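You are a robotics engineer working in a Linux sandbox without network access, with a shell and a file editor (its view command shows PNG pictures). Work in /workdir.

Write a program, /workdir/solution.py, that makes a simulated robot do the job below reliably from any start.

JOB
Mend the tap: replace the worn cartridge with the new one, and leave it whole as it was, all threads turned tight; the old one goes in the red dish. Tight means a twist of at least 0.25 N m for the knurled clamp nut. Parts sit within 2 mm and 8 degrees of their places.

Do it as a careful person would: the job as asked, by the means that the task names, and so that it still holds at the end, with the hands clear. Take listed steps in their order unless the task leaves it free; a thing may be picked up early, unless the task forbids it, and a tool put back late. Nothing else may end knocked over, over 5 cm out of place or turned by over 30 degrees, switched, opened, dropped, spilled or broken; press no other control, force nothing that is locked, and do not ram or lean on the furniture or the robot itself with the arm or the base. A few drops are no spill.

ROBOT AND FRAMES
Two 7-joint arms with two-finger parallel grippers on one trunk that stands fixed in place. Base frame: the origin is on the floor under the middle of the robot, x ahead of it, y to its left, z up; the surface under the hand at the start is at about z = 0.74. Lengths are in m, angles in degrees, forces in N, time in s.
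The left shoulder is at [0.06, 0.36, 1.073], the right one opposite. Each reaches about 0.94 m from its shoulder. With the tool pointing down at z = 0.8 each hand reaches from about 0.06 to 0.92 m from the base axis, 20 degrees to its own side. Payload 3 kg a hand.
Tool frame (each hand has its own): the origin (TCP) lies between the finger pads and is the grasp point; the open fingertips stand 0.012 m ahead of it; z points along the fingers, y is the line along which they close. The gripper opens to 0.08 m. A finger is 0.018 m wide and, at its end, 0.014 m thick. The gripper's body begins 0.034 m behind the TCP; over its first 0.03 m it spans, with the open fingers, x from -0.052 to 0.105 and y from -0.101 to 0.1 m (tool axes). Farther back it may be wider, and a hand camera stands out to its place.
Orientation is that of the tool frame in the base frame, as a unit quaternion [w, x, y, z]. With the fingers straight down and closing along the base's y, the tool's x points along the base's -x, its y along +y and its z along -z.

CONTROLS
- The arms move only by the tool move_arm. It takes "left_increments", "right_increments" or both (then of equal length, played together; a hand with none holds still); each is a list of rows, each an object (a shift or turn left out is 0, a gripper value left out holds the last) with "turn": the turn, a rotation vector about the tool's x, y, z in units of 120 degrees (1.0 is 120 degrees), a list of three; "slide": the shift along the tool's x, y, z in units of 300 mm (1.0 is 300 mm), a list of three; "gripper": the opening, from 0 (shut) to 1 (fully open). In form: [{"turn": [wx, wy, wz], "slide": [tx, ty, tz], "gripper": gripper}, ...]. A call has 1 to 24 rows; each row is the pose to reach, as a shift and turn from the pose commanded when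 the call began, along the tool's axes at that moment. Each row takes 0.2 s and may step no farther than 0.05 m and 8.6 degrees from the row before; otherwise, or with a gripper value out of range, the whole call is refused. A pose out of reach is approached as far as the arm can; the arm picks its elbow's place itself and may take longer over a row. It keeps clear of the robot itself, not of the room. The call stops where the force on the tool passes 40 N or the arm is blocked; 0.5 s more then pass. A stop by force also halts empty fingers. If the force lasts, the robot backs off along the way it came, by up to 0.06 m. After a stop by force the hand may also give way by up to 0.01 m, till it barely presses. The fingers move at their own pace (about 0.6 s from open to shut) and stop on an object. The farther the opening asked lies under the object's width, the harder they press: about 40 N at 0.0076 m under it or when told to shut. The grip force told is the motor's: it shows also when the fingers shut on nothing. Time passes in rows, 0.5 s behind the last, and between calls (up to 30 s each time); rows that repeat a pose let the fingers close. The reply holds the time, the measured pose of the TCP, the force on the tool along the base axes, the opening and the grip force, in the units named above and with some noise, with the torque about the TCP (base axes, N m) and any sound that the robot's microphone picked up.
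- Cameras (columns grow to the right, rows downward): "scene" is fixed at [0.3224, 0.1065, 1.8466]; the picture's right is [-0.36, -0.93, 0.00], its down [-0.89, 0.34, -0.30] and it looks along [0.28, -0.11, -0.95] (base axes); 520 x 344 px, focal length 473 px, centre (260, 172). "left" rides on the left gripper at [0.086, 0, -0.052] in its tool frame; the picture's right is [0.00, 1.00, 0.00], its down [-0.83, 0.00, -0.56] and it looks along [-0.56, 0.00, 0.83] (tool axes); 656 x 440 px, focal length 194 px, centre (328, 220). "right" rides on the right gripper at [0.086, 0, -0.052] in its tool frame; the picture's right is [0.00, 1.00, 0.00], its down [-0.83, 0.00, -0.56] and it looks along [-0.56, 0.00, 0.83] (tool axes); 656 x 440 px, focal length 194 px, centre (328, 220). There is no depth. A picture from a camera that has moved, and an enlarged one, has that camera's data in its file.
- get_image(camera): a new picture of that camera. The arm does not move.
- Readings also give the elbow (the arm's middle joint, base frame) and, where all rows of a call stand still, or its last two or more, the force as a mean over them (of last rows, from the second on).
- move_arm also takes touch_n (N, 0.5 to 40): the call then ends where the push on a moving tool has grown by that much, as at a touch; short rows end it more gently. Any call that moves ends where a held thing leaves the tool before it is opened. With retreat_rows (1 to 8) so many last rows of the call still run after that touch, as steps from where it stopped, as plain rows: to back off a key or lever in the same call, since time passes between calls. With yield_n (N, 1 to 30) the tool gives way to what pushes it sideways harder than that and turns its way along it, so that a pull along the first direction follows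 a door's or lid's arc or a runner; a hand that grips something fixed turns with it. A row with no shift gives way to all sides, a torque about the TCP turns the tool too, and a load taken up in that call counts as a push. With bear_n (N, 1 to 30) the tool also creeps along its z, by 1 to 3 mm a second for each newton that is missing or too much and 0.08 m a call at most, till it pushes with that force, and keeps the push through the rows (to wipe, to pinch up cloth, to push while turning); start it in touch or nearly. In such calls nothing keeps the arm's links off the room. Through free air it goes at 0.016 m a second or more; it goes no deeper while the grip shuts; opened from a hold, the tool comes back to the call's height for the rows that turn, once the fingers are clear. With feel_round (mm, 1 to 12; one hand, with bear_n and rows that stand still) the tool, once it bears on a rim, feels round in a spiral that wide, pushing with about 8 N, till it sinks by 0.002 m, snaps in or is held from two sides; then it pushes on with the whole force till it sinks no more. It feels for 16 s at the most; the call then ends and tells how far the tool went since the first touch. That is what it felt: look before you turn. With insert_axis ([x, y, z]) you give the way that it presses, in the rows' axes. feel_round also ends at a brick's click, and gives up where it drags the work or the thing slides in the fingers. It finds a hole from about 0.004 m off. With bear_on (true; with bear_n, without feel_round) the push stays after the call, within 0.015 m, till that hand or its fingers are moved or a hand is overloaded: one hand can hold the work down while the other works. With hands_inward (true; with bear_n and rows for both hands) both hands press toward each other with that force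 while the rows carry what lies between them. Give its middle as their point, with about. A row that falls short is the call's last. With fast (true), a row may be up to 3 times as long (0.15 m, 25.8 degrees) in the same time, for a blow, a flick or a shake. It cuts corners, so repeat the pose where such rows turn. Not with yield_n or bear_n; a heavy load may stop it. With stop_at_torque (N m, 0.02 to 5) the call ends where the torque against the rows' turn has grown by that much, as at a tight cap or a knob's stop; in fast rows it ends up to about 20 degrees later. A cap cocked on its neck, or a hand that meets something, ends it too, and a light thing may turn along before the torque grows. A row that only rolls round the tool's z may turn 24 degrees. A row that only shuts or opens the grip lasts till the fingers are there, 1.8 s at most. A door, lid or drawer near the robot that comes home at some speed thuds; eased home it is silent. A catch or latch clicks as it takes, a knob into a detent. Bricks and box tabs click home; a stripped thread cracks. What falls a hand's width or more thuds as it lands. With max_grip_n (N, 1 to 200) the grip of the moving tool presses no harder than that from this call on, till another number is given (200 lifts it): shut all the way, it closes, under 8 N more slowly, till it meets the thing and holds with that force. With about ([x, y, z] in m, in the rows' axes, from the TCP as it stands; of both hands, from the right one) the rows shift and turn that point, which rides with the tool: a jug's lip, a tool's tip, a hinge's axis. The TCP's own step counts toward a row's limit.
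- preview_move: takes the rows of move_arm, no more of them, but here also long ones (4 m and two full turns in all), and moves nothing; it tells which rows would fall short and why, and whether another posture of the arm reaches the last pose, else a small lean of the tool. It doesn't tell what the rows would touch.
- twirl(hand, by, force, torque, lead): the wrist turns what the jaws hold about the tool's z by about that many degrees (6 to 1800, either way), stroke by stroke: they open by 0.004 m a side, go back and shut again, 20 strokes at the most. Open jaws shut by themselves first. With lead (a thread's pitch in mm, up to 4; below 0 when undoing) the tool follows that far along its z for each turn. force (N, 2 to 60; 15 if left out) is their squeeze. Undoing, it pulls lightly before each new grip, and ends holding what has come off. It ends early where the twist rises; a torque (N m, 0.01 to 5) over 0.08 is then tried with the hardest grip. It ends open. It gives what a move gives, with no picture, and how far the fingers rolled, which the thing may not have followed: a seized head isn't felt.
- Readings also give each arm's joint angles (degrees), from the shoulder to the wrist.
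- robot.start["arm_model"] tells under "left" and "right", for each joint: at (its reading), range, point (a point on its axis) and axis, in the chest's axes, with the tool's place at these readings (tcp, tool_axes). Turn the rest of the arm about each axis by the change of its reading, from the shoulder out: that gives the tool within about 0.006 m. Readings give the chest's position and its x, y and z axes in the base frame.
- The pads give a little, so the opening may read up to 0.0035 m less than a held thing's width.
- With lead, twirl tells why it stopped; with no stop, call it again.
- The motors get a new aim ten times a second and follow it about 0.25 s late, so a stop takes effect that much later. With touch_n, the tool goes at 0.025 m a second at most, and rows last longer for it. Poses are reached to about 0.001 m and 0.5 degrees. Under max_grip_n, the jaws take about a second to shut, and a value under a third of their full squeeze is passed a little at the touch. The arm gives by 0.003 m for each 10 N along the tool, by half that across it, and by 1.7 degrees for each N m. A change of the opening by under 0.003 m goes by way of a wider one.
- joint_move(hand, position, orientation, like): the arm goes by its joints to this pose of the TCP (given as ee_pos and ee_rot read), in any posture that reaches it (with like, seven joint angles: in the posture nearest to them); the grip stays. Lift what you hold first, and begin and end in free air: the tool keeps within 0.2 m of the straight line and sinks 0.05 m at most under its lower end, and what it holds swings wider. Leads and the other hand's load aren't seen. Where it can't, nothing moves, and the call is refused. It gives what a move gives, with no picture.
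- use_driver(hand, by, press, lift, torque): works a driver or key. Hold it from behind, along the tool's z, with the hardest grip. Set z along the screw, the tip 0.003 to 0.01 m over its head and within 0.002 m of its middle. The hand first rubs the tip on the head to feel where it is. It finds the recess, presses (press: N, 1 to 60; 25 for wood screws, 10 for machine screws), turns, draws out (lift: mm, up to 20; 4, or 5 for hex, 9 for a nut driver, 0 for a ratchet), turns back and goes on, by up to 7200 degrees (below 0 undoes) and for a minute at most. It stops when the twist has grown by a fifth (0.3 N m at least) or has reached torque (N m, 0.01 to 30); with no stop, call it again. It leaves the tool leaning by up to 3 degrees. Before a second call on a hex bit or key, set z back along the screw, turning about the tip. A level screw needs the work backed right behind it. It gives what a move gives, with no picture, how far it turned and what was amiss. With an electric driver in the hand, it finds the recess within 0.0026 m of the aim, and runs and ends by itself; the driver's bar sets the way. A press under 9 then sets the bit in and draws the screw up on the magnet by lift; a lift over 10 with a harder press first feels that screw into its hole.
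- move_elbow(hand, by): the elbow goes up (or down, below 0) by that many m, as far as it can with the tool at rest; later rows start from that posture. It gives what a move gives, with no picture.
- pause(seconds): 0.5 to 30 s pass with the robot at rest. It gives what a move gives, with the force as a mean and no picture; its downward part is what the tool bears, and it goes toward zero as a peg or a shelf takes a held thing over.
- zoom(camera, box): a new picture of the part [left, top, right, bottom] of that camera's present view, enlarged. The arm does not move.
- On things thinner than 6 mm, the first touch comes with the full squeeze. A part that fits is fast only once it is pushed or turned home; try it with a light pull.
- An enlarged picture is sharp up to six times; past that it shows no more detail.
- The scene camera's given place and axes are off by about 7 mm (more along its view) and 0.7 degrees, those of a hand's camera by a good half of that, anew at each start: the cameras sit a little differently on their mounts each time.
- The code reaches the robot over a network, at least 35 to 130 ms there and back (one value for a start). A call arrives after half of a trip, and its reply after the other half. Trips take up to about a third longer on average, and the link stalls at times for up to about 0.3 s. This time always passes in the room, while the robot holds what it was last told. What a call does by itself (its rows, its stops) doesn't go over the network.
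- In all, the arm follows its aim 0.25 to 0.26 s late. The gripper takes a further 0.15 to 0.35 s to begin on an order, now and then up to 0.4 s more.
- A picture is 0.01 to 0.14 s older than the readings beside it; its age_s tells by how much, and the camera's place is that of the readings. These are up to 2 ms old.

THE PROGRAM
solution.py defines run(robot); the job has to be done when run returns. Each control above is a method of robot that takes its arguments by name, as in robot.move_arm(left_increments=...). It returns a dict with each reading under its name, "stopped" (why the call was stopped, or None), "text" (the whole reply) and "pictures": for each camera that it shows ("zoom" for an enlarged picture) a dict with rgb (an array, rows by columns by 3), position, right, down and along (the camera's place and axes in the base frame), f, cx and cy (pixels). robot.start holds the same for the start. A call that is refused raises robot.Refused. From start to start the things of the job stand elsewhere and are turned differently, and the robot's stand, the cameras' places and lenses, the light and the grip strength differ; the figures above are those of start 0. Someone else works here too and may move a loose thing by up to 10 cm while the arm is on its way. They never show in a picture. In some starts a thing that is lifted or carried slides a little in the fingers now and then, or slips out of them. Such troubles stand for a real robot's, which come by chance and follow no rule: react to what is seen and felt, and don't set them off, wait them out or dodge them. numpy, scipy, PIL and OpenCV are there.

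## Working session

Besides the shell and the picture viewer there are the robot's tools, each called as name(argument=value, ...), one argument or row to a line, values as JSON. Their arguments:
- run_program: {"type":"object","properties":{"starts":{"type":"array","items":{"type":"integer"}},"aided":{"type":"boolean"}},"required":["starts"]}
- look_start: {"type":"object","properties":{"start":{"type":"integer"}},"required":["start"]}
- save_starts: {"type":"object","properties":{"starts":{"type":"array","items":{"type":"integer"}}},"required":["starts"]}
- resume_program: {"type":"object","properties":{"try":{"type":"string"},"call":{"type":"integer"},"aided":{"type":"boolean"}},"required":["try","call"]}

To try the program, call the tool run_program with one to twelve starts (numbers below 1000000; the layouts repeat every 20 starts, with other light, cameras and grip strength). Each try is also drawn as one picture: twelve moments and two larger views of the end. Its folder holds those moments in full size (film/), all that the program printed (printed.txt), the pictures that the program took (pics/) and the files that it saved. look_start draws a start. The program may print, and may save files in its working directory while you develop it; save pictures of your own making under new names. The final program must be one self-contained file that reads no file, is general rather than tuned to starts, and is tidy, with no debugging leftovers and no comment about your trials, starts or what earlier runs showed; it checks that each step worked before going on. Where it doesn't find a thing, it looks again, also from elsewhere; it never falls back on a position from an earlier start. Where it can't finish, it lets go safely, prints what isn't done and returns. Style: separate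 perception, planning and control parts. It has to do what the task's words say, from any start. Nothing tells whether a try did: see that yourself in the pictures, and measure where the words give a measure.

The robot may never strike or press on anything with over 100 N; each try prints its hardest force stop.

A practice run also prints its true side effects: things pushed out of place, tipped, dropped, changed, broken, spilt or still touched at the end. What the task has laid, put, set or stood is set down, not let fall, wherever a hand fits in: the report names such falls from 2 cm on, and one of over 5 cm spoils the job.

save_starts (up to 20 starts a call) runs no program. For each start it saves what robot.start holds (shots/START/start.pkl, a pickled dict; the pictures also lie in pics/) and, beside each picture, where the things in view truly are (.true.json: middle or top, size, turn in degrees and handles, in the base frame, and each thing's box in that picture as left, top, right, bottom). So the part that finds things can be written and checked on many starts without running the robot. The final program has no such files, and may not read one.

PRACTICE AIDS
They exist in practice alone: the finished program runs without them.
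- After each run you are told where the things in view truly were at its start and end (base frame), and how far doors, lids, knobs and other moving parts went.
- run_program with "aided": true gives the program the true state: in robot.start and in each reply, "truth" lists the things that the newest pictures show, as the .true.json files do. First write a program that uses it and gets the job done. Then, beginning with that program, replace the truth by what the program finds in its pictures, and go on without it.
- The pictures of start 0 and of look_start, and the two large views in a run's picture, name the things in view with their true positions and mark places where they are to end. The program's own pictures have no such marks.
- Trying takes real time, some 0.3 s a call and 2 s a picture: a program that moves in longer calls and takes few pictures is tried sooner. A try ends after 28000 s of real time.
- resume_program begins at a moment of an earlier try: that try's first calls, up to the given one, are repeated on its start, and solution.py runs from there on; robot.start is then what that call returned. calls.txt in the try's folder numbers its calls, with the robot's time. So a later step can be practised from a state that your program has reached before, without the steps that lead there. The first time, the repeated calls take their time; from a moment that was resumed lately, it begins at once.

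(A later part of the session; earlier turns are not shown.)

```bash
cd /workdir; cat src/a_geometry.py src/b_models.py
```

```text
"""Mend the mixer tap: change the worn cartridge for the new one and fit all parts again.

Geometry and models say what the things are like, perception finds them in pictures,
planning chooses hands, grips and places, control moves the arms, and the job ties them together.
"""
import contextlib
import copy
import functools
import itertools
from dataclasses import dataclass, replace

import cv2
import numpy as np
from scipy import ndimage
from scipy.optimize import least_squares
from scipy.spatial import ConvexHull, cKDTree
from scipy.spatial.transform import Rotation

# ======================================================================================
# Geometry: poses are 4 x 4 matrices, lengths are in m and angles in degrees
# ======================================================================================

MM = 0.001
UP = np.array([0.0, 0.0, 1.0])


class Trouble(Exception):
    """A step did not work; the text says what is amiss."""


def wrap(angle, period=360):
    return (angle + period / 2) % period - period / 2


def heading(yaw):
    return np.array([np.cos(np.radians(yaw)), np.sin(np.radians(yaw)), 0.0])


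def frame(position=(0, 0, 0), yaw=0.0, pitch=0.0, roll=0.0):
    pose = np.eye(4)
    pose[:3, :3] = Rotation.from_euler("ZYX", [yaw, pitch, roll], degrees=True).as_matrix()
    pose[:3, 3] = position
    return pose


def inverse(pose):
    result = np.eye(4)
    result[:3, :3] = pose[:3, :3].T
    result[:3, 3] = -pose[:3, :3].T @ pose[:3, 3]
    return result


def apply(pose, points):
    return np.asarray(points) @ pose[:3, :3].T + pose[:3, 3]


def nudged(pose, step):
    """The pose shifted by step[:3] and turned about its origin by step[3:], in the outer axes."""
    result = pose.copy()
    result[:3, :3] = Rotation.from_rotvec(step[3:], degrees=True).as_matrix() @ pose[:3, :3]
    result[:3, 3] += step[:3]
    return result


def difference(pose, origin):
    """The step that nudges origin onto pose."""
    turn = Rotation.from_matrix(pose[:3, :3] @ origin[:3, :3].T).as_rotvec(degrees=True)
    return np.r_[pose[:3, 3] - origin[:3, 3], turn]


def shifted(pose, shift):
    return frame(shift) @ pose


def swung(pose, point, turn):
    """The pose turned about a point by a rotation vector."""
    return shifted(nudged(frame(), [0, 0, 0, *turn]) @ shifted(pose, np.negative(point)), point)


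def yaw_of(pose):
    return np.degrees(np.arctan2(pose[1, 0], pose[0, 0]))


def tilt_of(pose):
    return np.degrees(np.arccos(np.clip(pose[2, 2], -1, 1)))


def flat_distance(a, b):
    return np.linalg.norm(np.asarray(a)[..., :2] - np.asarray(b)[..., :2], axis=-1)


def tool_pose(position, yaw, lean=(0, 0)):
    """A hand that points down with this yaw and then leans by a level rotation vector."""
    return nudged(frame(position, yaw, pitch=180), [0, 0, 0, *lean, 0])


def tool_angles(pose):
    """The yaw and the lean that tool_pose would need."""
    axis = np.cross(-UP, pose[:3, 2])
    sine = np.linalg.norm(axis)
    lean = axis / max(sine, 1e-9) * np.degrees(np.arctan2(sine, -pose[2, 2]))
    return yaw_of(nudged(pose, [0, 0, 0, *-lean]) @ frame(pitch=180)), lean[:2]


def at_height(pose, height):
    return shifted(pose, (height - pose[2, 3]) * UP)


def backed(pose, distance):
    """The hand drawn back along its fingers."""
    return pose @ frame(-distance * UP)


# ======================================================================================
# Models: the shapes of the things, as unions of convex solids
# ======================================================================================


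class Solid:
    """A convex piece of a model, given by its corners in mm.

    weight tells how much its edges count, and flat that it is a plain surface on which things may lie."""

    def __init__(self, corners, weight=1.0, flat=False):
        self.hull, self.weight, self.flat = ConvexHull(np.asarray(corners, float) * MM), weight, flat
        self.planes = np.unique(self.hull.equations.round(6), axis=0)

    def edges(self):
        """Each edge as its two ends, the normals of the faces that meet in it, and its weight."""
        normals = self.hull.equations[:, :3]
        for i, (corners, neighbours) in enumerate(zip(self.hull.simplices, self.hull.neighbors)):
            for k, j in enumerate(neighbours):
                if j > i and normals[i] @ normals[j] < 0.9999:
                    yield (*self.hull.points[np.delete(corners, k)], normals[i], normals[j], self.weight)

    def distance(self, points):
        return (points @ self.planes[:, :3].T + self.planes[:, 3]).max(axis=-1)

    def hides(self, points, eye):
        planes = self.planes
        here = points @ planes[:, :3].T + planes[:, 3] + 0.15 * MM
        there = planes[:, :3] @ eye + planes[:, 3] + 0.15 * MM
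        crossing = here / (here - there + 1e-12)
        enter = np.where(here > 0, np.where(there > 0, 2, crossing), 0).max(axis=-1)
        leave = np.where((there > 0) & (here <= 0), crossing, 1).min(axis=-1)
        return enter < leave


class Shell:
    """The outer form of a hollow piece: it shows the edges of a solid, but hides and blocks nothing."""

    def __init__(self, corners, weight=1.0):
        self.edges, self.weight = Solid(corners, weight).edges, weight


class Loop:
    """A closed line on a level face that looks up (side 1) or down: a mark or the rim of a hole."""

    def __init__(self, corners, side=1, weight=1.0):
        self.corners, self.normal, self.weight = np.asarray(corners, float) * MM, side * UP, weight

    def edges(self):
        for a, b in zip(self.corners, np.roll(self.corners, 1, axis=0)):
            yield a, b, self.normal, self.normal, self.weight


def ring(radius, z, at=(0, 0), sides=48, phase=0):
    angles = np.radians(phase + np.arange(sides) * 360 / sides)
    return np.c_[at[0] + radius * np.cos(angles), at[1] + radius * np.sin(angles), np.full(sides, z)]


def turned(*profile, weight=1.0, **form):
    """A solid about the z axis from (radius, height) pairs."""
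    return Solid(np.vstack([ring(radius, z, **form) for radius, z in profile]), weight)


def block(xs, ys, zs, **kind):
    return Solid(list(itertools.product(xs, ys, zs)), **kind)


def rounded(xs, ys, zs, radius):
    """The corners of a box with rounded edges."""
    ball = np.vstack([ring(np.cos(a), np.sin(a), sides=16) for a in np.radians(np.arange(-90, 91, 22.5))])
    inner = itertools.product(*((low + radius, high - radius) for low, high in (xs, ys, zs)))
    return np.unique(np.vstack([corner + radius * ball for corner in inner]).round(4), axis=0)


def slanted(corners, height, pitch):
    return apply(frame((0, 0, height), pitch=pitch), corners)


class Model:
    """What shows of a thing: the creases and outlines of its solids, and the loops on them."""

    def __init__(self, *pieces, spacing=1.5 * MM):
        self.pieces = pieces
        self.solids = [piece for piece in pieces if isinstance(piece, Solid)]
        self.corners = np.vstack([solid.hull.points for solid in self.solids])
        self.middle, self.size = (self.corners.min(axis=0) + self.corners.max(axis=0)) / 2, np.ptp(self.corners, axis=0)
        rows = [np.zeros((0, 15))]
        for a, b, one, other, weight in (edge for piece in pieces if piece.weight for edge in piece.edges()):
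            length = np.linalg.norm(b - a)
            count = max(1, round(length / spacing))
            sharp = not 0.86 < one @ other < 0.99995
            rest = np.r_[(b - a) / length, one, other, sharp, length / count, weight]
            rows.append(np.c_[a + np.outer((np.arange(count) + 0.5) / count, b - a), np.tile(rest, (count, 1))])
        rows = np.vstack(rows)
        self.points, self.tangents, self.one, self.other = np.split(rows[:, :12], 4, axis=1)
        self.sharp, self.lengths, self.weights = rows[:, 12] > 0, rows[:, 13], rows[:, 14]

    def skin(self):
        """Points about 5 mm apart along the edges."""
        return self.points[np.unique((self.points / (5 * MM)).round(), axis=0, return_index=True)[1]]

    def distance(self, points):
        return np.min([solid.distance(points) for solid in self.solids], axis=0)

    def hides(self, points, eye):
        return np.any([solid.hides(points, eye) for solid in self.solids if solid.distance(eye) > 0], axis=0)

    def visible(self, eye):
        """The indices of the edge points that are seen from the eye."""
        rays = eye - self.points
        one, other = (self.one * rays).sum(axis=1) > 0, (self.other * rays).sum(axis=1) > 0
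        chosen = np.flatnonzero(np.where(self.sharp, one | other, one != other))
        return chosen[~self.hides(self.points[chosen], eye)]


def pan(length, width, depth):
    """An open flat container with round corners: its outer form, a floor and four walls."""
    x, y = length / 2, width / 2
    form = [ring(radius, z, at=(sx * (x - 12), sy * (y - 12)), sides=24)
            for radius, z in ((11.5, 0), (12.25, depth - 1.5)) for sx in (-1, 1) for sy in (-1, 1)]
    walls = [((8 - x, x - 8), (s * (y - 4), s * (y - 1.5))) for s in (-1, 1)]
    walls += [((s * (x - 4), s * (x - 1.5)), (8 - y, y - 8)) for s in (-1, 1)]
    return Model(Shell(np.vstack(form)), block((5 - x, x - 5), (5 - y, y - 5), (0, 4), weight=0, flat=True),
                 *(block(xs, ys, (0, depth - 0.5), weight=0) for xs, ys in walls), spacing=3 * MM)


def gripper(opening):
    return gripper_model(round(opening / MM))


@functools.cache
def gripper_model(opening_mm):
    """The hand in the tool frame: pads, fingers, rail, wrist and camera."""
    h = opening_mm / 2
    pads = [(h, 12), (h + 10, 12), (h, -10), (h + 16, -10)]
    links = [(h + 5, -10), (h + 16, -10), (h + 16, -34), (h + 28, -34)]
    fingers = [Solid([(x, side * y, z) for x in (-half, half) for y, z in outline])
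               for outline, half in ((pads, 9.5), (links, 11)) for side in (-1, 1)]
    rail = Solid([(s * x, y, z) for s in (-1, 1) for y in (-102, 102) for x, z in ((20, -34), (32, -70), (32, -110))])
    wrist = turned((53, -60), (56, -300), sides=8)
    return Model(*fingers, rail, wrist, block((62, 107), (-20, 20), (-78, -34)), spacing=5 * MM)


@dataclass(frozen=True, eq=False)
class Thing:
    name: str
    model: Model
    period: float  # the turn after which it looks the same; 0 if it is round
    tint: tuple | None  # its colour as against the table's wood, if it has one of its own


@dataclass(frozen=True, eq=False)
class Part(Thing):
    width: float  # across the place where it is gripped
    grip: float  # the height of that place over its foot
    seat: float  # the height of its foot on the tap, over the table
    draw: float  # how far it rises till it is free of the tap
    falls: tuple  # pitch and roll of the ways it can lie, besides upright
    spots: tuple  # where to take it when it has fallen: a point, the width there, the way across (None if round)


TAP = Thing("tap", Model(
    Solid(rounded((-65, 105), (-55, 55), (0, 18.3), 4.5), flat=True),
    *(turned((4.75, 17), (4.75, 22), at=(x, y), sides=6, phase=30, weight=3) for x in (-45, 45) for y in (-40, 40)),
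    turned((35.9, 17), (35.9, 19.5), (31, 25.5), weight=0.5),
    turned((28, 25), (28, 107)),
    turned((20.5, 106), (20.5, 117), weight=0.5),
    Solid(slanted(np.vstack([ring(11.4, z, sides=24) for z in (15, 119)]), 59, 79.5), weight=0.5),
), period=360, tint=(-0.24, -0.36))
DISH = Thing("red dish", pan(120, 120, 22), period=90, tint=(0.48, -0.22))
TRAY = Thing("tray", pan(240, 170, 12), period=180, tint=(-0.14, -0.25))
CARTRIDGE = Model(
    turned((17.5, 0), (17.5, 38), (16.5, 39)),
    turned((12.5, 38), (12.5, 50), (11.4, 51)),
    block((-4.9, 4.9), (-4.9, 4.9), (50, 72.5)),
    *(Loop([(s * x, y, 39) for x, y in ((12.8, -1.5), (17.5, -1.5), (17.5, 1.5), (12.8, 1.5))], weight=3)
      for s in (-1, 1)))
WORN, NEW = (Part(name, CARTRIDGE, period=180, tint=tint, width=0.024, grip=0.052, seat=0.080, draw=0.043,
                  falls=((0, 90), (45, 90)),
                  spots=(((0, 0, 0.017), 0.035, None), ((0, 0, 0.05), 0.024, None), ((0, 0, 0.036), 0.072, (0, 0, 1))))
             for name, tint in (("worn cartridge", None), ("new cartridge", (-0.32, -0.58))))
NUT = Part("clamp nut", Model(
    turned((24.5, 0), (24.5, 13), (23.6, 14)),
    Loop(ring(13.1, 14)), Loop(ring(21, 0), side=-1),
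), period=0, tint=(0.05, 0.32), width=0.048, grip=0.0145, seat=0.108, draw=0.05,
    falls=((0, 180),), spots=(((0, 0, 0.007), 0.048, None),))
DOME = Part("dome cover", Model(
    turned((28, 0), (28, 16.2), (26.8, 20.6), (23, 24), (13.8, 25.9)),
    Loop(ring(13.5, 25.9)), Loop(ring(26, 0), side=-1),
), period=0, tint=None, width=0.055, grip=0.015, seat=0.107, draw=0.05,
    falls=((0, 180),), spots=(((0, 0, 0.008), 0.055, None),))
LEVER = Part("lever", Model(
    turned((20.9, 0), (20.9, 21.4), (15, 27.2)),
    Solid(slanted(rounded((12, 89.5), (-10, 10), (-4.6, 0), 2.2), 21.9, -8), weight=0.5),
    *(Loop(ring(2.75, 27.2, at=(0, y), sides=24), weight=3) for y in (-5, 5)),
), period=360, tint=None, width=0.042, grip=0.017, seat=0.134, draw=0.025,
    falls=((-3, 180), (7, 90), (7, -90)),
    spots=(((0, 0, 0.009), 0.042, None), ((0.08, 0, 0.031), 0.0046, (-0.139, 0, 0.99))))


def grounded(model, pose):
    """The pose shifted so that the model rests on the plane z = 0, with its middle over the origin."""
    corners = apply(pose, model.corners)
    low, high = corners.min(axis=0), corners.max(axis=0)
    return shifted(pose, -np.r_[(low + high)[:2] / 2, low[2]])


def resting_poses(thing, fallen):
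    """The ways in which a thing can stand, or lie if it has fallen."""
    for pitch, roll in [(0, 0), *(thing.falls if fallen else ())]:
        period = 360 if abs(roll) == 90 else thing.period
        for yaw in np.arange(0, period or 1, 10):
            yield grounded(thing.model, frame(yaw=yaw, pitch=pitch, roll=roll))
```

```bash
cd /workdir; cat src/c_perception.py src/d_scene.py
```

```text
# ======================================================================================
# Perception: fitting the models to the edges in pictures
# ======================================================================================

MOUNT = frame((0.0864, 0, -0.0525), pitch=-34.2) @ frame(yaw=90)
WOOD = np.array([0.19, 0.30])
HIDDEN = 0.2
HINT, FAINT, FAIR, CLEAR = 0.13, 0.19, 0.23, 0.3


class View:
    """A picture of a hand's camera, with the oriented edges and the colours found in it.

    carried lists the models that ride with the camera, with their poses in the tool frame: the hand, then its load."""

    DIRECTIONS = 12

    def __init__(self, picture, tool, mount, carried):
        self.rgb = np.asarray(picture["rgb"], np.float32)
        self.f, self.centre = picture["f"], np.array([picture["cx"], picture["cy"]]) - 0.5
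        self.size = np.array(self.rgb.shape[1::-1])
        self.tool, self.mount, self.carried = tool, mount, carried
        self._maps = {}

    @property
    def eye(self):
        return apply(self.tool, self.mount[:3, 3])

    def project(self, points):
        local = apply(inverse(self.tool @ self.mount), points)
        return self.centre + self.f * local[..., :2] / np.maximum(local[..., 2:], 1e-3)

    def inside(self, pixels, border=3):
        return ((pixels > border) & (pixels < self.size - 1 - border)).all(axis=-1)

    def with_hand(self, others):
        return [*((model, self.tool @ pose) for model, pose in self.carried), *others]

    def screened(self, points, others=()):
        hidden = np.zeros(points.shape[:-1], bool)
        for model, pose in self.with_hand(others):
            back = inverse(pose)
            hidden |= model.hides(apply(back, points), apply(back, self.eye))
        return hidden

    def pixels_per_metre(self, point):
        return self.f / max(apply(inverse(self.tool @ self.mount), point)[2], 0.02)

    def edges(self):
        """The picture's sharp edges: a search tree of their places, their normals' angles, their weights."""
        image = cv2.GaussianBlur(np.sqrt(self.rgb + 10), (0, 0), 1.0)
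        image += image - image.mean(axis=2, keepdims=True)
        gx, gy = (cv2.Sobel(image, -1, *order, scale=1 / 8) for order in ((1, 0), (0, 1)))
        xx, xy, yy = ((a * b).sum(axis=2) for a, b in ((gx, gx), (gx, gy), (gy, gy)))
        angle = 0.5 * np.arctan2(cv2.GaussianBlur(2 * xy, (0, 0), 1.2), cv2.GaussianBlur(xx - yy, (0, 0), 1.2))
        c, s = np.cos(angle), np.sin(angle)
        strength = np.sqrt(np.maximum(xx * c * c + 2 * xy * c * s + yy * s * s, 0))
        v, u = np.indices(angle.shape, np.float32)
        far, before, after, beyond = (
            cv2.remap(strength, u + k * c, v + k * s, cv2.INTER_LINEAR, borderMode=cv2.BORDER_REPLICATE)
            for k in (-3, -1, 1, 3))
        sharpness = strength - np.minimum(far, beyond)
        peak = (strength >= before) & (strength > after) & (sharpness > max(0.04, 1.5 * np.median(strength)))
        offset = 0.5 * (after - before)[peak] / (2 * strength - before - after)[peak]
        places = np.c_[u[peak] + offset * c[peak], v[peak] + offset * s[peak]]
        return cKDTree(places), angle[peak], 1 / (1 + (0.17 / sharpness[peak]) ** 2)

    def evidence(self, pixels, angles, slack):
        """How much more edge there is at these pixels in these directions than in others, within slack pixels."""
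        if slack not in self._maps:
            (_, normals, weights), (v, u) = self.edges, self.edge_pixels
            maps = np.zeros((self.DIRECTIONS, self.size[1] + 2, self.size[0] + 2), np.float32)
            disc = cv2.getStructuringElement(cv2.MORPH_ELLIPSE, (2 * slack + 1,) * 2)
            for k, layer in enumerate(maps):
                layer[v + 1, u + 1] = weights * np.cos(normals - k * np.pi / self.DIRECTIONS) ** 16
                layer[:] = cv2.GaussianBlur(cv2.dilate(layer, disc), (0, 0), 0.3 + 0.5 * slack)
            maps -= maps.mean(axis=0)
            maps[:, [0, -1]] = maps[:, :, [0, -1]] = 0
            self._maps[slack] = maps
        u, v = np.moveaxis(np.clip(pixels + 1.5, 0, self.size + 1).astype(int), -1, 0)
        direction = np.round(angles * self.DIRECTIONS / np.pi).astype(int) % self.DIRECTIONS
        return self._maps[slack][direction, v, u]

    def sample(self, image, points):
        """The image's values where the points show; not a number outside it."""
        pixels = self.project(points)
        u, v = np.moveaxis(np.clip(pixels + 0.5, 0, self.size - 1).astype(int), -1, 0)
        return np.where(self.inside(pixels), image[v, u], np.nan)

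    def colours(self):
        """Each pixel's tint (log ratios of red to green and green to blue) and lightness, as against the wood."""
        logs = np.log(cv2.GaussianBlur(self.rgb, (0, 0), 1.2) + 12)
        tints, lightness = -np.diff(logs, axis=2), logs.mean(axis=2)
        wood = WOOD
        for _ in range(4):
            apart = np.linalg.norm(tints - wood, axis=2)
            near = apart < apart.min() + 0.08
            wood = np.median(tints[near], axis=0)
        return tints - wood, lightness - np.median(lightness[near])

    def apart_from(self, others, clutter=()):
        """The same view without the edges that the hand, these things and these points account for."""
        covered = np.zeros(self.rgb.shape[:2], np.uint8)
        for pixel in self.project(clutter).clip(-2e4, 2e4).round().astype(int) if len(clutter) else ():
            cv2.circle(covered, tuple(map(int, pixel)), 4, 1, cv2.FILLED)
        for model, pose in self.with_hand(others):
            margin = round(1.5 + 2 * MM * self.pixels_per_metre(pose[:3, 3]))
            eye, mask = apply(inverse(pose), self.eye), np.zeros_like(covered)
            for solid in model.solids:
                pixels = self.project(apply(pose, solid.hull.points))
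                if not solid.flat and solid.distance(eye) > 0:
                    cv2.fillConvexPoly(mask, cv2.convexHull(pixels.clip(-2e4, 2e4).round().astype(np.int32)), 1)
            for pixel in Outline(self, model, pose).pixels.round().astype(int):
                cv2.circle(mask, tuple(map(int, pixel)), 1, 1, cv2.FILLED)
            covered |= cv2.dilate(mask, cv2.getStructuringElement(cv2.MORPH_ELLIPSE, (2 * margin + 1,) * 2))
        tree, angles, weights = self.edges
        rest = copy.copy(self)
        rest.edges, rest._maps = (tree, angles, weights * (1 - covered[self.edge_pixels])), {}
        return rest

    @property
    def edge_pixels(self):
        return tuple(np.clip(self.edges[0].data.round().astype(int), 0, self.size - 1).T[::-1])

    def likeness(self, tint):
        """How much each pixel suggests a thing of that tint; without one, any thing with sharp edges."""
        if tint is None:
            image = np.zeros(self.rgb.shape[:2], np.float32)
            image[self.edge_pixels] = self.edges[2] ** 2
            return cv2.GaussianBlur(image, (0, 0), 2)
        tints, lightness = self.colours
        depth = tints @ tint / np.dot(tint, tint)
        aside = np.linalg.norm(tints - depth[..., None] * tint, axis=2) / np.linalg.norm(tint)
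        misfit = 0.5 * (aside / 0.25) ** 2 + np.maximum(depth - 1.2, 0) + np.maximum(lightness, 0) / 0.08
        return np.clip(2.2 * depth - 1.2, 0, 1) * np.exp(-misfit)

    def table_wood(self):
        """The largest stretch of wood-coloured pixels that no step in lightness cuts."""
        tints, lightness = self.colours
        along = WOOD / np.linalg.norm(WOOD)
        depth, hue = tints @ along, tints @ [along[1], -along[0]]
        smooth = ndimage.gaussian_gradient_magnitude(lightness, 1) < 0.025
        wooden = (depth > -0.11) & (depth < 0.2) & (abs(hue) < 0.055)
        labels, _ = ndimage.label(ndimage.binary_erosion(wooden & smooth))
        largest = labels == np.bincount(labels[labels > 0], minlength=2).argmax()
        return ndimage.binary_dilation(largest, iterations=4, mask=wooden)


class Outline:
    """The edges of a model that a view would show if the model stood at this pose.

    Its length counts a little of what is hidden too, so that a sliver of a thing never makes a good fit."""

    def __init__(self, view, model, pose, others=()):
        chosen = model.visible(apply(inverse(pose), view.eye))
        points = apply(pose, model.points[chosen])
        pixels = view.project(points)
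        along = view.project(points + model.tangents[chosen] @ pose[:3, :3].T * model.lengths[chosen, None]) - pixels
        weights = np.linalg.norm(along, axis=1) * model.weights[chosen]
        shown = view.inside(pixels) & ~view.screened(points, others)
        self.view, self.local, self.pixels = view, model.points[chosen[shown]], pixels[shown]
        self.weights, self.length = weights[shown], weights @ np.where(shown, 1, HIDDEN) + 40
        self.angles = np.arctan2(along[shown, 0], -along[shown, 1])
        self.normals = np.c_[np.cos(self.angles), np.sin(self.angles)]

    def thinned(self, count):
        """Keep so many points, evenly spread by weight."""
        if len(self.weights) > count:
            running = np.cumsum(self.weights)
            chosen = np.searchsorted(running, (np.arange(count) + 0.5) * running[-1] / count)
            self.local, self.pixels, self.angles = self.local[chosen], self.pixels[chosen], self.angles[chosen]
            self.weights = np.full(count, running[-1] / count)
        return self

    def support(self, pixels=None, slack=1):
        found = self.view.evidence(self.pixels if pixels is None else pixels, self.angles, slack)
        return found @ self.weights

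    def match(self, spread):
        """Pair each point with the like-directed edges about spread pixels round it."""
        tree, angles, weights = self.view.edges
        _, near = tree.query(self.pixels, k=min(int(6 + 6 * spread), tree.n))
        gaps = tree.data[near] - self.pixels[:, None]
        pull = weights[near] * np.cos(angles[near] - self.angles[:, None]) ** 16
        pull *= np.exp(-0.5 * (gaps ** 2).sum(axis=2) / spread ** 2)
        share = pull ** 2 + 1e-12
        self.targets = self.pixels + (gaps * share[..., None]).sum(axis=1) / share.sum(axis=1)[:, None]
        self.trust = np.sqrt(pull.max(axis=1) * self.weights / 12) / spread

    def errors(self, pose):
        return ((self.view.project(apply(pose, self.local)) - self.targets) * self.normals).sum(axis=1) * self.trust


@dataclass
class Sighting:
    pose: np.ndarray
    score: float


def score(views, model, pose, others=()):
    outlines = [Outline(view, model, pose, others) for view in views]
    return sum(o.support() for o in outlines) / sum(o.length for o in outlines)


def discounted(views, model, seen, others):
    """The sighting with its score lowered by what the views show of things that the model would hide."""
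    shown, length = 0, sum(Outline(view, model, seen.pose, others).length for view in views)
    for view, other in itertools.product(views, others):
        rest = [entry for entry in others if entry is not other]
        shown += Outline(view, *other, rest).support() - Outline(view, *other, [*rest, (model, seen.pose)]).support()
    return Sighting(seen.pose, seen.score - 0.35 * max(shown, 0) / length)


def refine(views, model, guess, freedom, others=(), slack=3):
    """Draw the model onto the edges nearby; freedom tells how far it may shift and turn from the guess."""
    pose, freedom = guess, np.asarray(freedom, float)
    free = np.flatnonzero(freedom)
    steps = np.diag(freedom)[free]
    for spread in (slack, slack, 3, 2, 1.5, 1, 1):
        outlines = [o for o in (Outline(view, model, pose, others) for view in views) if len(o.pixels)]
        if not outlines:
            break
        for outline in outlines:
            outline.match(spread)

        def errors(trial):
            strayed = difference(trial, guess)[free] / freedom[free]
            return np.concatenate([*(outline.errors(trial) for outline in outlines), strayed])

        now = errors(pose)
        slopes = np.array([(errors(nudged(pose, step * 0.01)) - now) / 0.01 for step in steps]).T
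        pose = nudged(pose, np.linalg.lstsq(slopes, -now, rcond=None)[0] @ steps)
    return Sighting(pose, score(views, model, pose, others))


def scan(views, model, guesses, reach, others=(), slack=3, keep=4):
    """Slide each guess over a grid within reach (x, y, z); the best few distinct poses."""
    found = []
    for guess in guesses:
        step = 1.2 * slack / max(view.pixels_per_metre(guess[:3, 3]) for view in views)
        axes = [np.arange(-int(r / step), int(r / step) + 1) * step for r in reach]
        shifts = np.stack(np.meshgrid(*axes, indexing="ij"), axis=-1)
        total, length = np.zeros(shifts.shape[:3]), 0
        for view in views:
            outline = Outline(view, model, guess, others).thinned(160)
            total += outline.support(view.project(apply(guess, outline.local) + shifts[..., None, :]), slack)
            length += outline.length
        peaks = total >= ndimage.maximum_filter(total, 3)
        found += [(value / length, guess, shift) for value, shift in zip(total[peaks], shifts[peaks])]
    found.sort(key=lambda entry: -entry[0])
    return [shifted(guess, shift) for _, guess, shift in found[:keep]]


def locate(views, model, guesses, reach, freedom, others=(), slack=3, keep=4):
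    poses = scan(views, model, guesses, reach, others, slack, keep)
    return max((refine(views, model, pose, freedom, others, slack) for pose in poses), key=lambda seen: seen.score)


def fit_held(view, part, hold):
    """Where a part sits in the fingers, in the tool frame.

    One view tells depth poorly, so a tilt or a shift across the fingers is believed only if it fits clearly better."""
    view = copy.copy(view)
    view.tool, view.carried = np.eye(4), view.carried[:1]
    guesses = [nudged(hold, [0, 0, 3 * MM, 0, 0, spin]) for spin in ((-10, -5, 0, 5, 10) if part.period else (0,))]
    spin = 6 if part.period else 1
    straight = locate([view], part.model, guesses, (0, 0, 9 * MM), (0, 0.4 * MM, 5 * MM, 0.7, 0, spin), keep=5)
    askew = locate([view], part.model, guesses, (4 * MM, 0, 9 * MM), (2 * MM, 0.4 * MM, 5 * MM, 0.7, 3, spin), keep=5)
    return askew if askew.score > straight.score + 0.035 else straight


def calibrate(views, guess, loaded):
    """How the camera truly sits on its hand, from views of the tap and the (model, height) pairs on it.

    Returns the mount and the tap's sighting."""
    def load(pose):
        return [(model, shifted(pose, height * UP)) for model, height in loaded]

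    turns = [nudged(guess, [0, 0, 0, 0, 0, yaw]) for yaw in (-3, 0, 3)]
    sightings = [locate([view], TAP.model, turns, (0.016, 0.016, 0.01), (0.01, 0.01, 0.01, 1, 1, 3)) for view in views]
    starts = [(view, seen.pose) for view, seen in zip(views, sightings) if seen.score > FAINT]
    if len(starts) < 3:
        raise Trouble("the tap is not seen from enough sides")
    scales = np.array([6 * MM] * 3 + [0.6] * 3 + [0.02, 0.02, 3 * MM, 5])

    def settle(x):
        for view in views:
            view.mount = nudged(MOUNT, (x * scales)[:6])
        return nudged(guess, np.insert((x * scales)[6:], 3, [0, 0]))

    def errors(x):
        pose = settle(x)
        return np.concatenate([*(outline.errors(pose) for outline in outlines), x])

    solution = np.zeros(len(scales))
    for spread in (1, 3, 2, 1.2, 1):
        outlines = [Outline(view, TAP.model, pose, load(pose)) for view, pose in starts]
        for outline in outlines:
            outline.match(spread)
        solution = least_squares(errors, solution, loss="soft_l1").x
        tap = settle(solution)
        starts = [(view, tap) for view in views]
    return views[0].mount, Sighting(tap, score(views, TAP.model, tap, load(tap)))


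# ======================================================================================
# Perception: what is known of the things on the table
# ======================================================================================

CELL = 0.01
CELLS = np.stack(np.meshgrid(np.arange(0.25, 1.15, CELL), np.arange(-0.8, 0.8, CELL), indexing="ij"), axis=-1)
SEATED = 1.5 * MM


def cells_at(height):
    return np.dstack([CELLS, np.full(CELLS.shape[:2], height)])


def cell_of(points):
    return np.clip(np.round((points[..., :2] - CELLS[0, 0]) / CELL), 0, np.array(CELLS.shape[:2]) - 1).astype(int)


class Scene:
    """The last seen poses of the things, the parts that sit on the tap, and the rest of the table.

    lost tells, for a thing whose pose is not known, where to begin the search for it."""

    def __init__(self):
        self.height, self.walls = 0.74, (-0.5, 0.5)
        self.loose, self.mounted, self.lost = {}, [WORN, NUT, DOME, LEVER], {}
        self.top = np.ones(CELLS.shape[:2], bool)
        self.bare = self.top.copy()
        self.clutter = np.zeros((0, 3))

    def seat(self, part):
        return shifted(self.loose[TAP], part.seat * UP)

    def pose(self, thing):
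        return self.seat(thing) if thing in self.mounted else self.loose.get(thing)

    def forget(self, thing):
        self.loose.pop(thing, None)
        self.mounted = [part for part in self.mounted if part is not thing]

    def lose(self, thing):
        self.lost[thing] = self.pose(thing)[:3, 3]
        self.forget(thing)

    def note(self, thing, pose):
        """Keep the pose, or that the thing is a part that sits on its seat."""
        self.forget(thing)
        if isinstance(thing, Part) and TAP in self.loose:
            offset = difference(pose, self.seat(thing))
            in_line = not thing.period or abs(wrap(offset[5], thing.period)) < 6
            if np.linalg.norm(offset[:3]) < 4 * MM and offset[2] < SEATED and tilt_of(pose) < 2.5 and in_line:
                self.mounted.append(thing)
                return
        self.loose[thing] = pose

    def others(self, *left_out):
        things = [*self.loose, *(self.mounted if TAP in self.loose else ())]
        return [(thing.model, self.pose(thing)) for thing in things if thing not in left_out]

    def obstacles(self, *left_out):
        """Points on the known things."""
        return np.vstack([np.zeros((0, 3)), *(apply(pose, model.skin) for model, pose in self.others(*left_out))])

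    def floor(self, point):
        """The height of what a thing would rest on at this point: the table, a pan or the tap's plate."""
        for thing, rise in ((TAP, 0.018), (DISH, 0.004), (TRAY, 0.004)):
            probe = [*point[:2], self.height + rise / 2]
            if thing in self.loose and thing.model.distance(apply(inverse(self.loose[thing]), probe)) < 0:
                return self.height + rise
        return self.height

    def on_tap(self, part):
        offset = self.pose(part)[:3, 3] - self.loose[TAP][:3, 3]
        return np.hypot(*offset[:2]) < 0.03 and offset[2] > 0.07

    def in_dish(self, part):
        corners = apply(inverse(self.loose[DISH]) @ self.pose(part), part.model.corners)
        return np.abs(corners[:, :2]).max() < DISH.model.size[0] / 2 and corners[:, 2].min() < 0.01

    def outline_table(self, views):
        """Find where the table's wood shows, how far the table extends, and the walls at its ends."""
        cells = cells_at(self.height)
        wood = np.array([view.sample(view.table_wood, cells) == 1 for view in views])
        lit = np.array([view.sample(view.colours[1], cells) > -0.17 for view in views])
        rich = np.array([view.sample(view.colours[0].sum(axis=2), cells) > -0.07 for view in views])
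        sure = ndimage.binary_opening((wood & lit & rich).any(axis=0), iterations=2)
        if sure.sum() * CELL ** 2 < 0.1:
            raise Trouble("the table is not seen")
        outline = cv2.convexHull(np.argwhere(sure.T).astype(np.int32))
        self.top = cv2.fillConvexPoly(np.zeros(sure.shape, np.uint8), outline, 1) > 0
        self.bare = wood.any(axis=0) & self.top
        depths = self.top.sum(axis=0)
        self.walls = CELLS[0, depths > depths.max() / 2, 1][[0, -1]]

    def carve_clutter(self, views):
        """Whatever else stands on the table reaches at most as high as no view shows wood behind it."""
        levels = np.stack([cells_at(self.height + rise) for rise in np.arange(0, 0.28, CELL)], axis=2)
        wood, strange = np.zeros(levels.shape[:3], bool), np.zeros(levels.shape[:2], bool)
        for view in views:
            seen = view.sample(view.table_wood, levels)
            known = view.screened(cells_at(self.height + 2 * MM), self.others())
            wood |= seen == 1
            strange |= (seen[..., 0] == 0) & ~ndimage.binary_dilation(known, iterations=2)
        strange &= ndimage.binary_erosion(self.top, iterations=3) & ~wood[..., 0]
        standing = ndimage.binary_opening(strange, np.ones((4, 4)))
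        self.clutter = levels[np.logical_and.accumulate(~wood, axis=2) & standing[..., None]]

    def hints(self, view, thing, tint, area):
        """The places in the area where the picture suggests the thing, the likeliest first."""
        points, known = cells_at(self.height + 0.015), self.others(thing)
        likeness = view.likeness(tint) if tint else view.apart_from(known, self.clutter).likeness(None)
        open_to_view = area & ndimage.binary_erosion(self.top) & ~view.screened(points, known)
        interest = np.nan_to_num(view.sample(likeness, points)) * open_to_view
        interest[tuple(cell_of(self.clutter).T)] = 0
        size = thing.model.size[:2].min()
        interest = ndimage.gaussian_filter(interest, size / 3 / CELL)
        while interest.max() > 0.002:
            place = CELLS[np.unravel_index(interest.argmax(), interest.shape)]
            interest[np.abs(CELLS - place).max(axis=2) < 0.04 + size / 3] = 0
            yield np.r_[place, self.floor(place)]

    def fit_around(self, views, thing, place, reach, fallen):
        """The best fit of the thing as it might rest near the place."""
        others = self.others(thing)
        views = [view.apart_from(others) for view in views]
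        guesses = [shifted(rest, place) for rest in resting_poses(thing, fallen)]
        freedom = (0.01, 0.01, 0, 0, 0, 6 if thing.period or fallen else 0)
        seen = locate(views, thing.model, guesses, (reach, reach, 0), freedom, others, slack=4, keep=6)
        step = self.floor(apply(seen.pose, thing.model.middle)) - place[2]
        if step:
            ray = seen.pose[:3, 3] - np.mean([view.eye for view in views], axis=0)
            seen = refine(views, thing.model, shifted(seen.pose, ray * step / ray[2]), freedom, others)
        return seen

    def fit_again(self, views, thing):
        """The fit of the thing close to its known pose. A standing cartridge looks much alike after any turn."""
        pose, others = self.pose(thing), self.others(thing)
        turns = range(-90, 90, 10) if thing.model is CARTRIDGE and tilt_of(pose) < 10 else range(-6, 7, 2)
        guesses = [nudged(pose, [0, 0, 0, 0, 0, turn]) for turn in turns]
        return locate(views, thing.model, guesses, (0.012, 0.012, 0), (4 * MM, 4 * MM, 0, 0, 0, 5), others, keep=6)

    def fit_on_tap(self, views, part, turns):
        """The fit of the part on its seat or stuck above it, turned by one of the turns."""
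        guesses = [nudged(self.seat(part), [0, 0, part.draw / 2, 0, 0, turn]) for turn in turns]
        freedom = (0.8 * MM, 0.8 * MM, 5 * MM, 1, 1, 5 if part.period else 0)
        others = self.others(part)
        seen = locate(views, part.model, guesses, (MM, MM, part.draw / 2 + 3 * MM), freedom, others)
        return discounted(views, part.model, seen, others)

    def fit_askew(self, views, part, seen):
        """The sighting, or a tilted or raised pose near it if that fits the views clearly better."""
        tilts = [0 * UP, *(angle * heading(way) for angle in (14, 28) for way in range(0, 360, 45))]
        guesses = [swung(seen.pose, apply(seen.pose, part.model.middle), tilt) for tilt in tilts]
        freedom, others = (5 * MM, 5 * MM, 5 * MM, 8, 8, 8), self.others(part)
        askew = locate(views, part.model, guesses, (0.014,) * 3, freedom, others, slack=6, keep=6)
        askew = discounted(views, part.model, askew, others)
        return askew if askew.score > seen.score + 0.04 else seen
```

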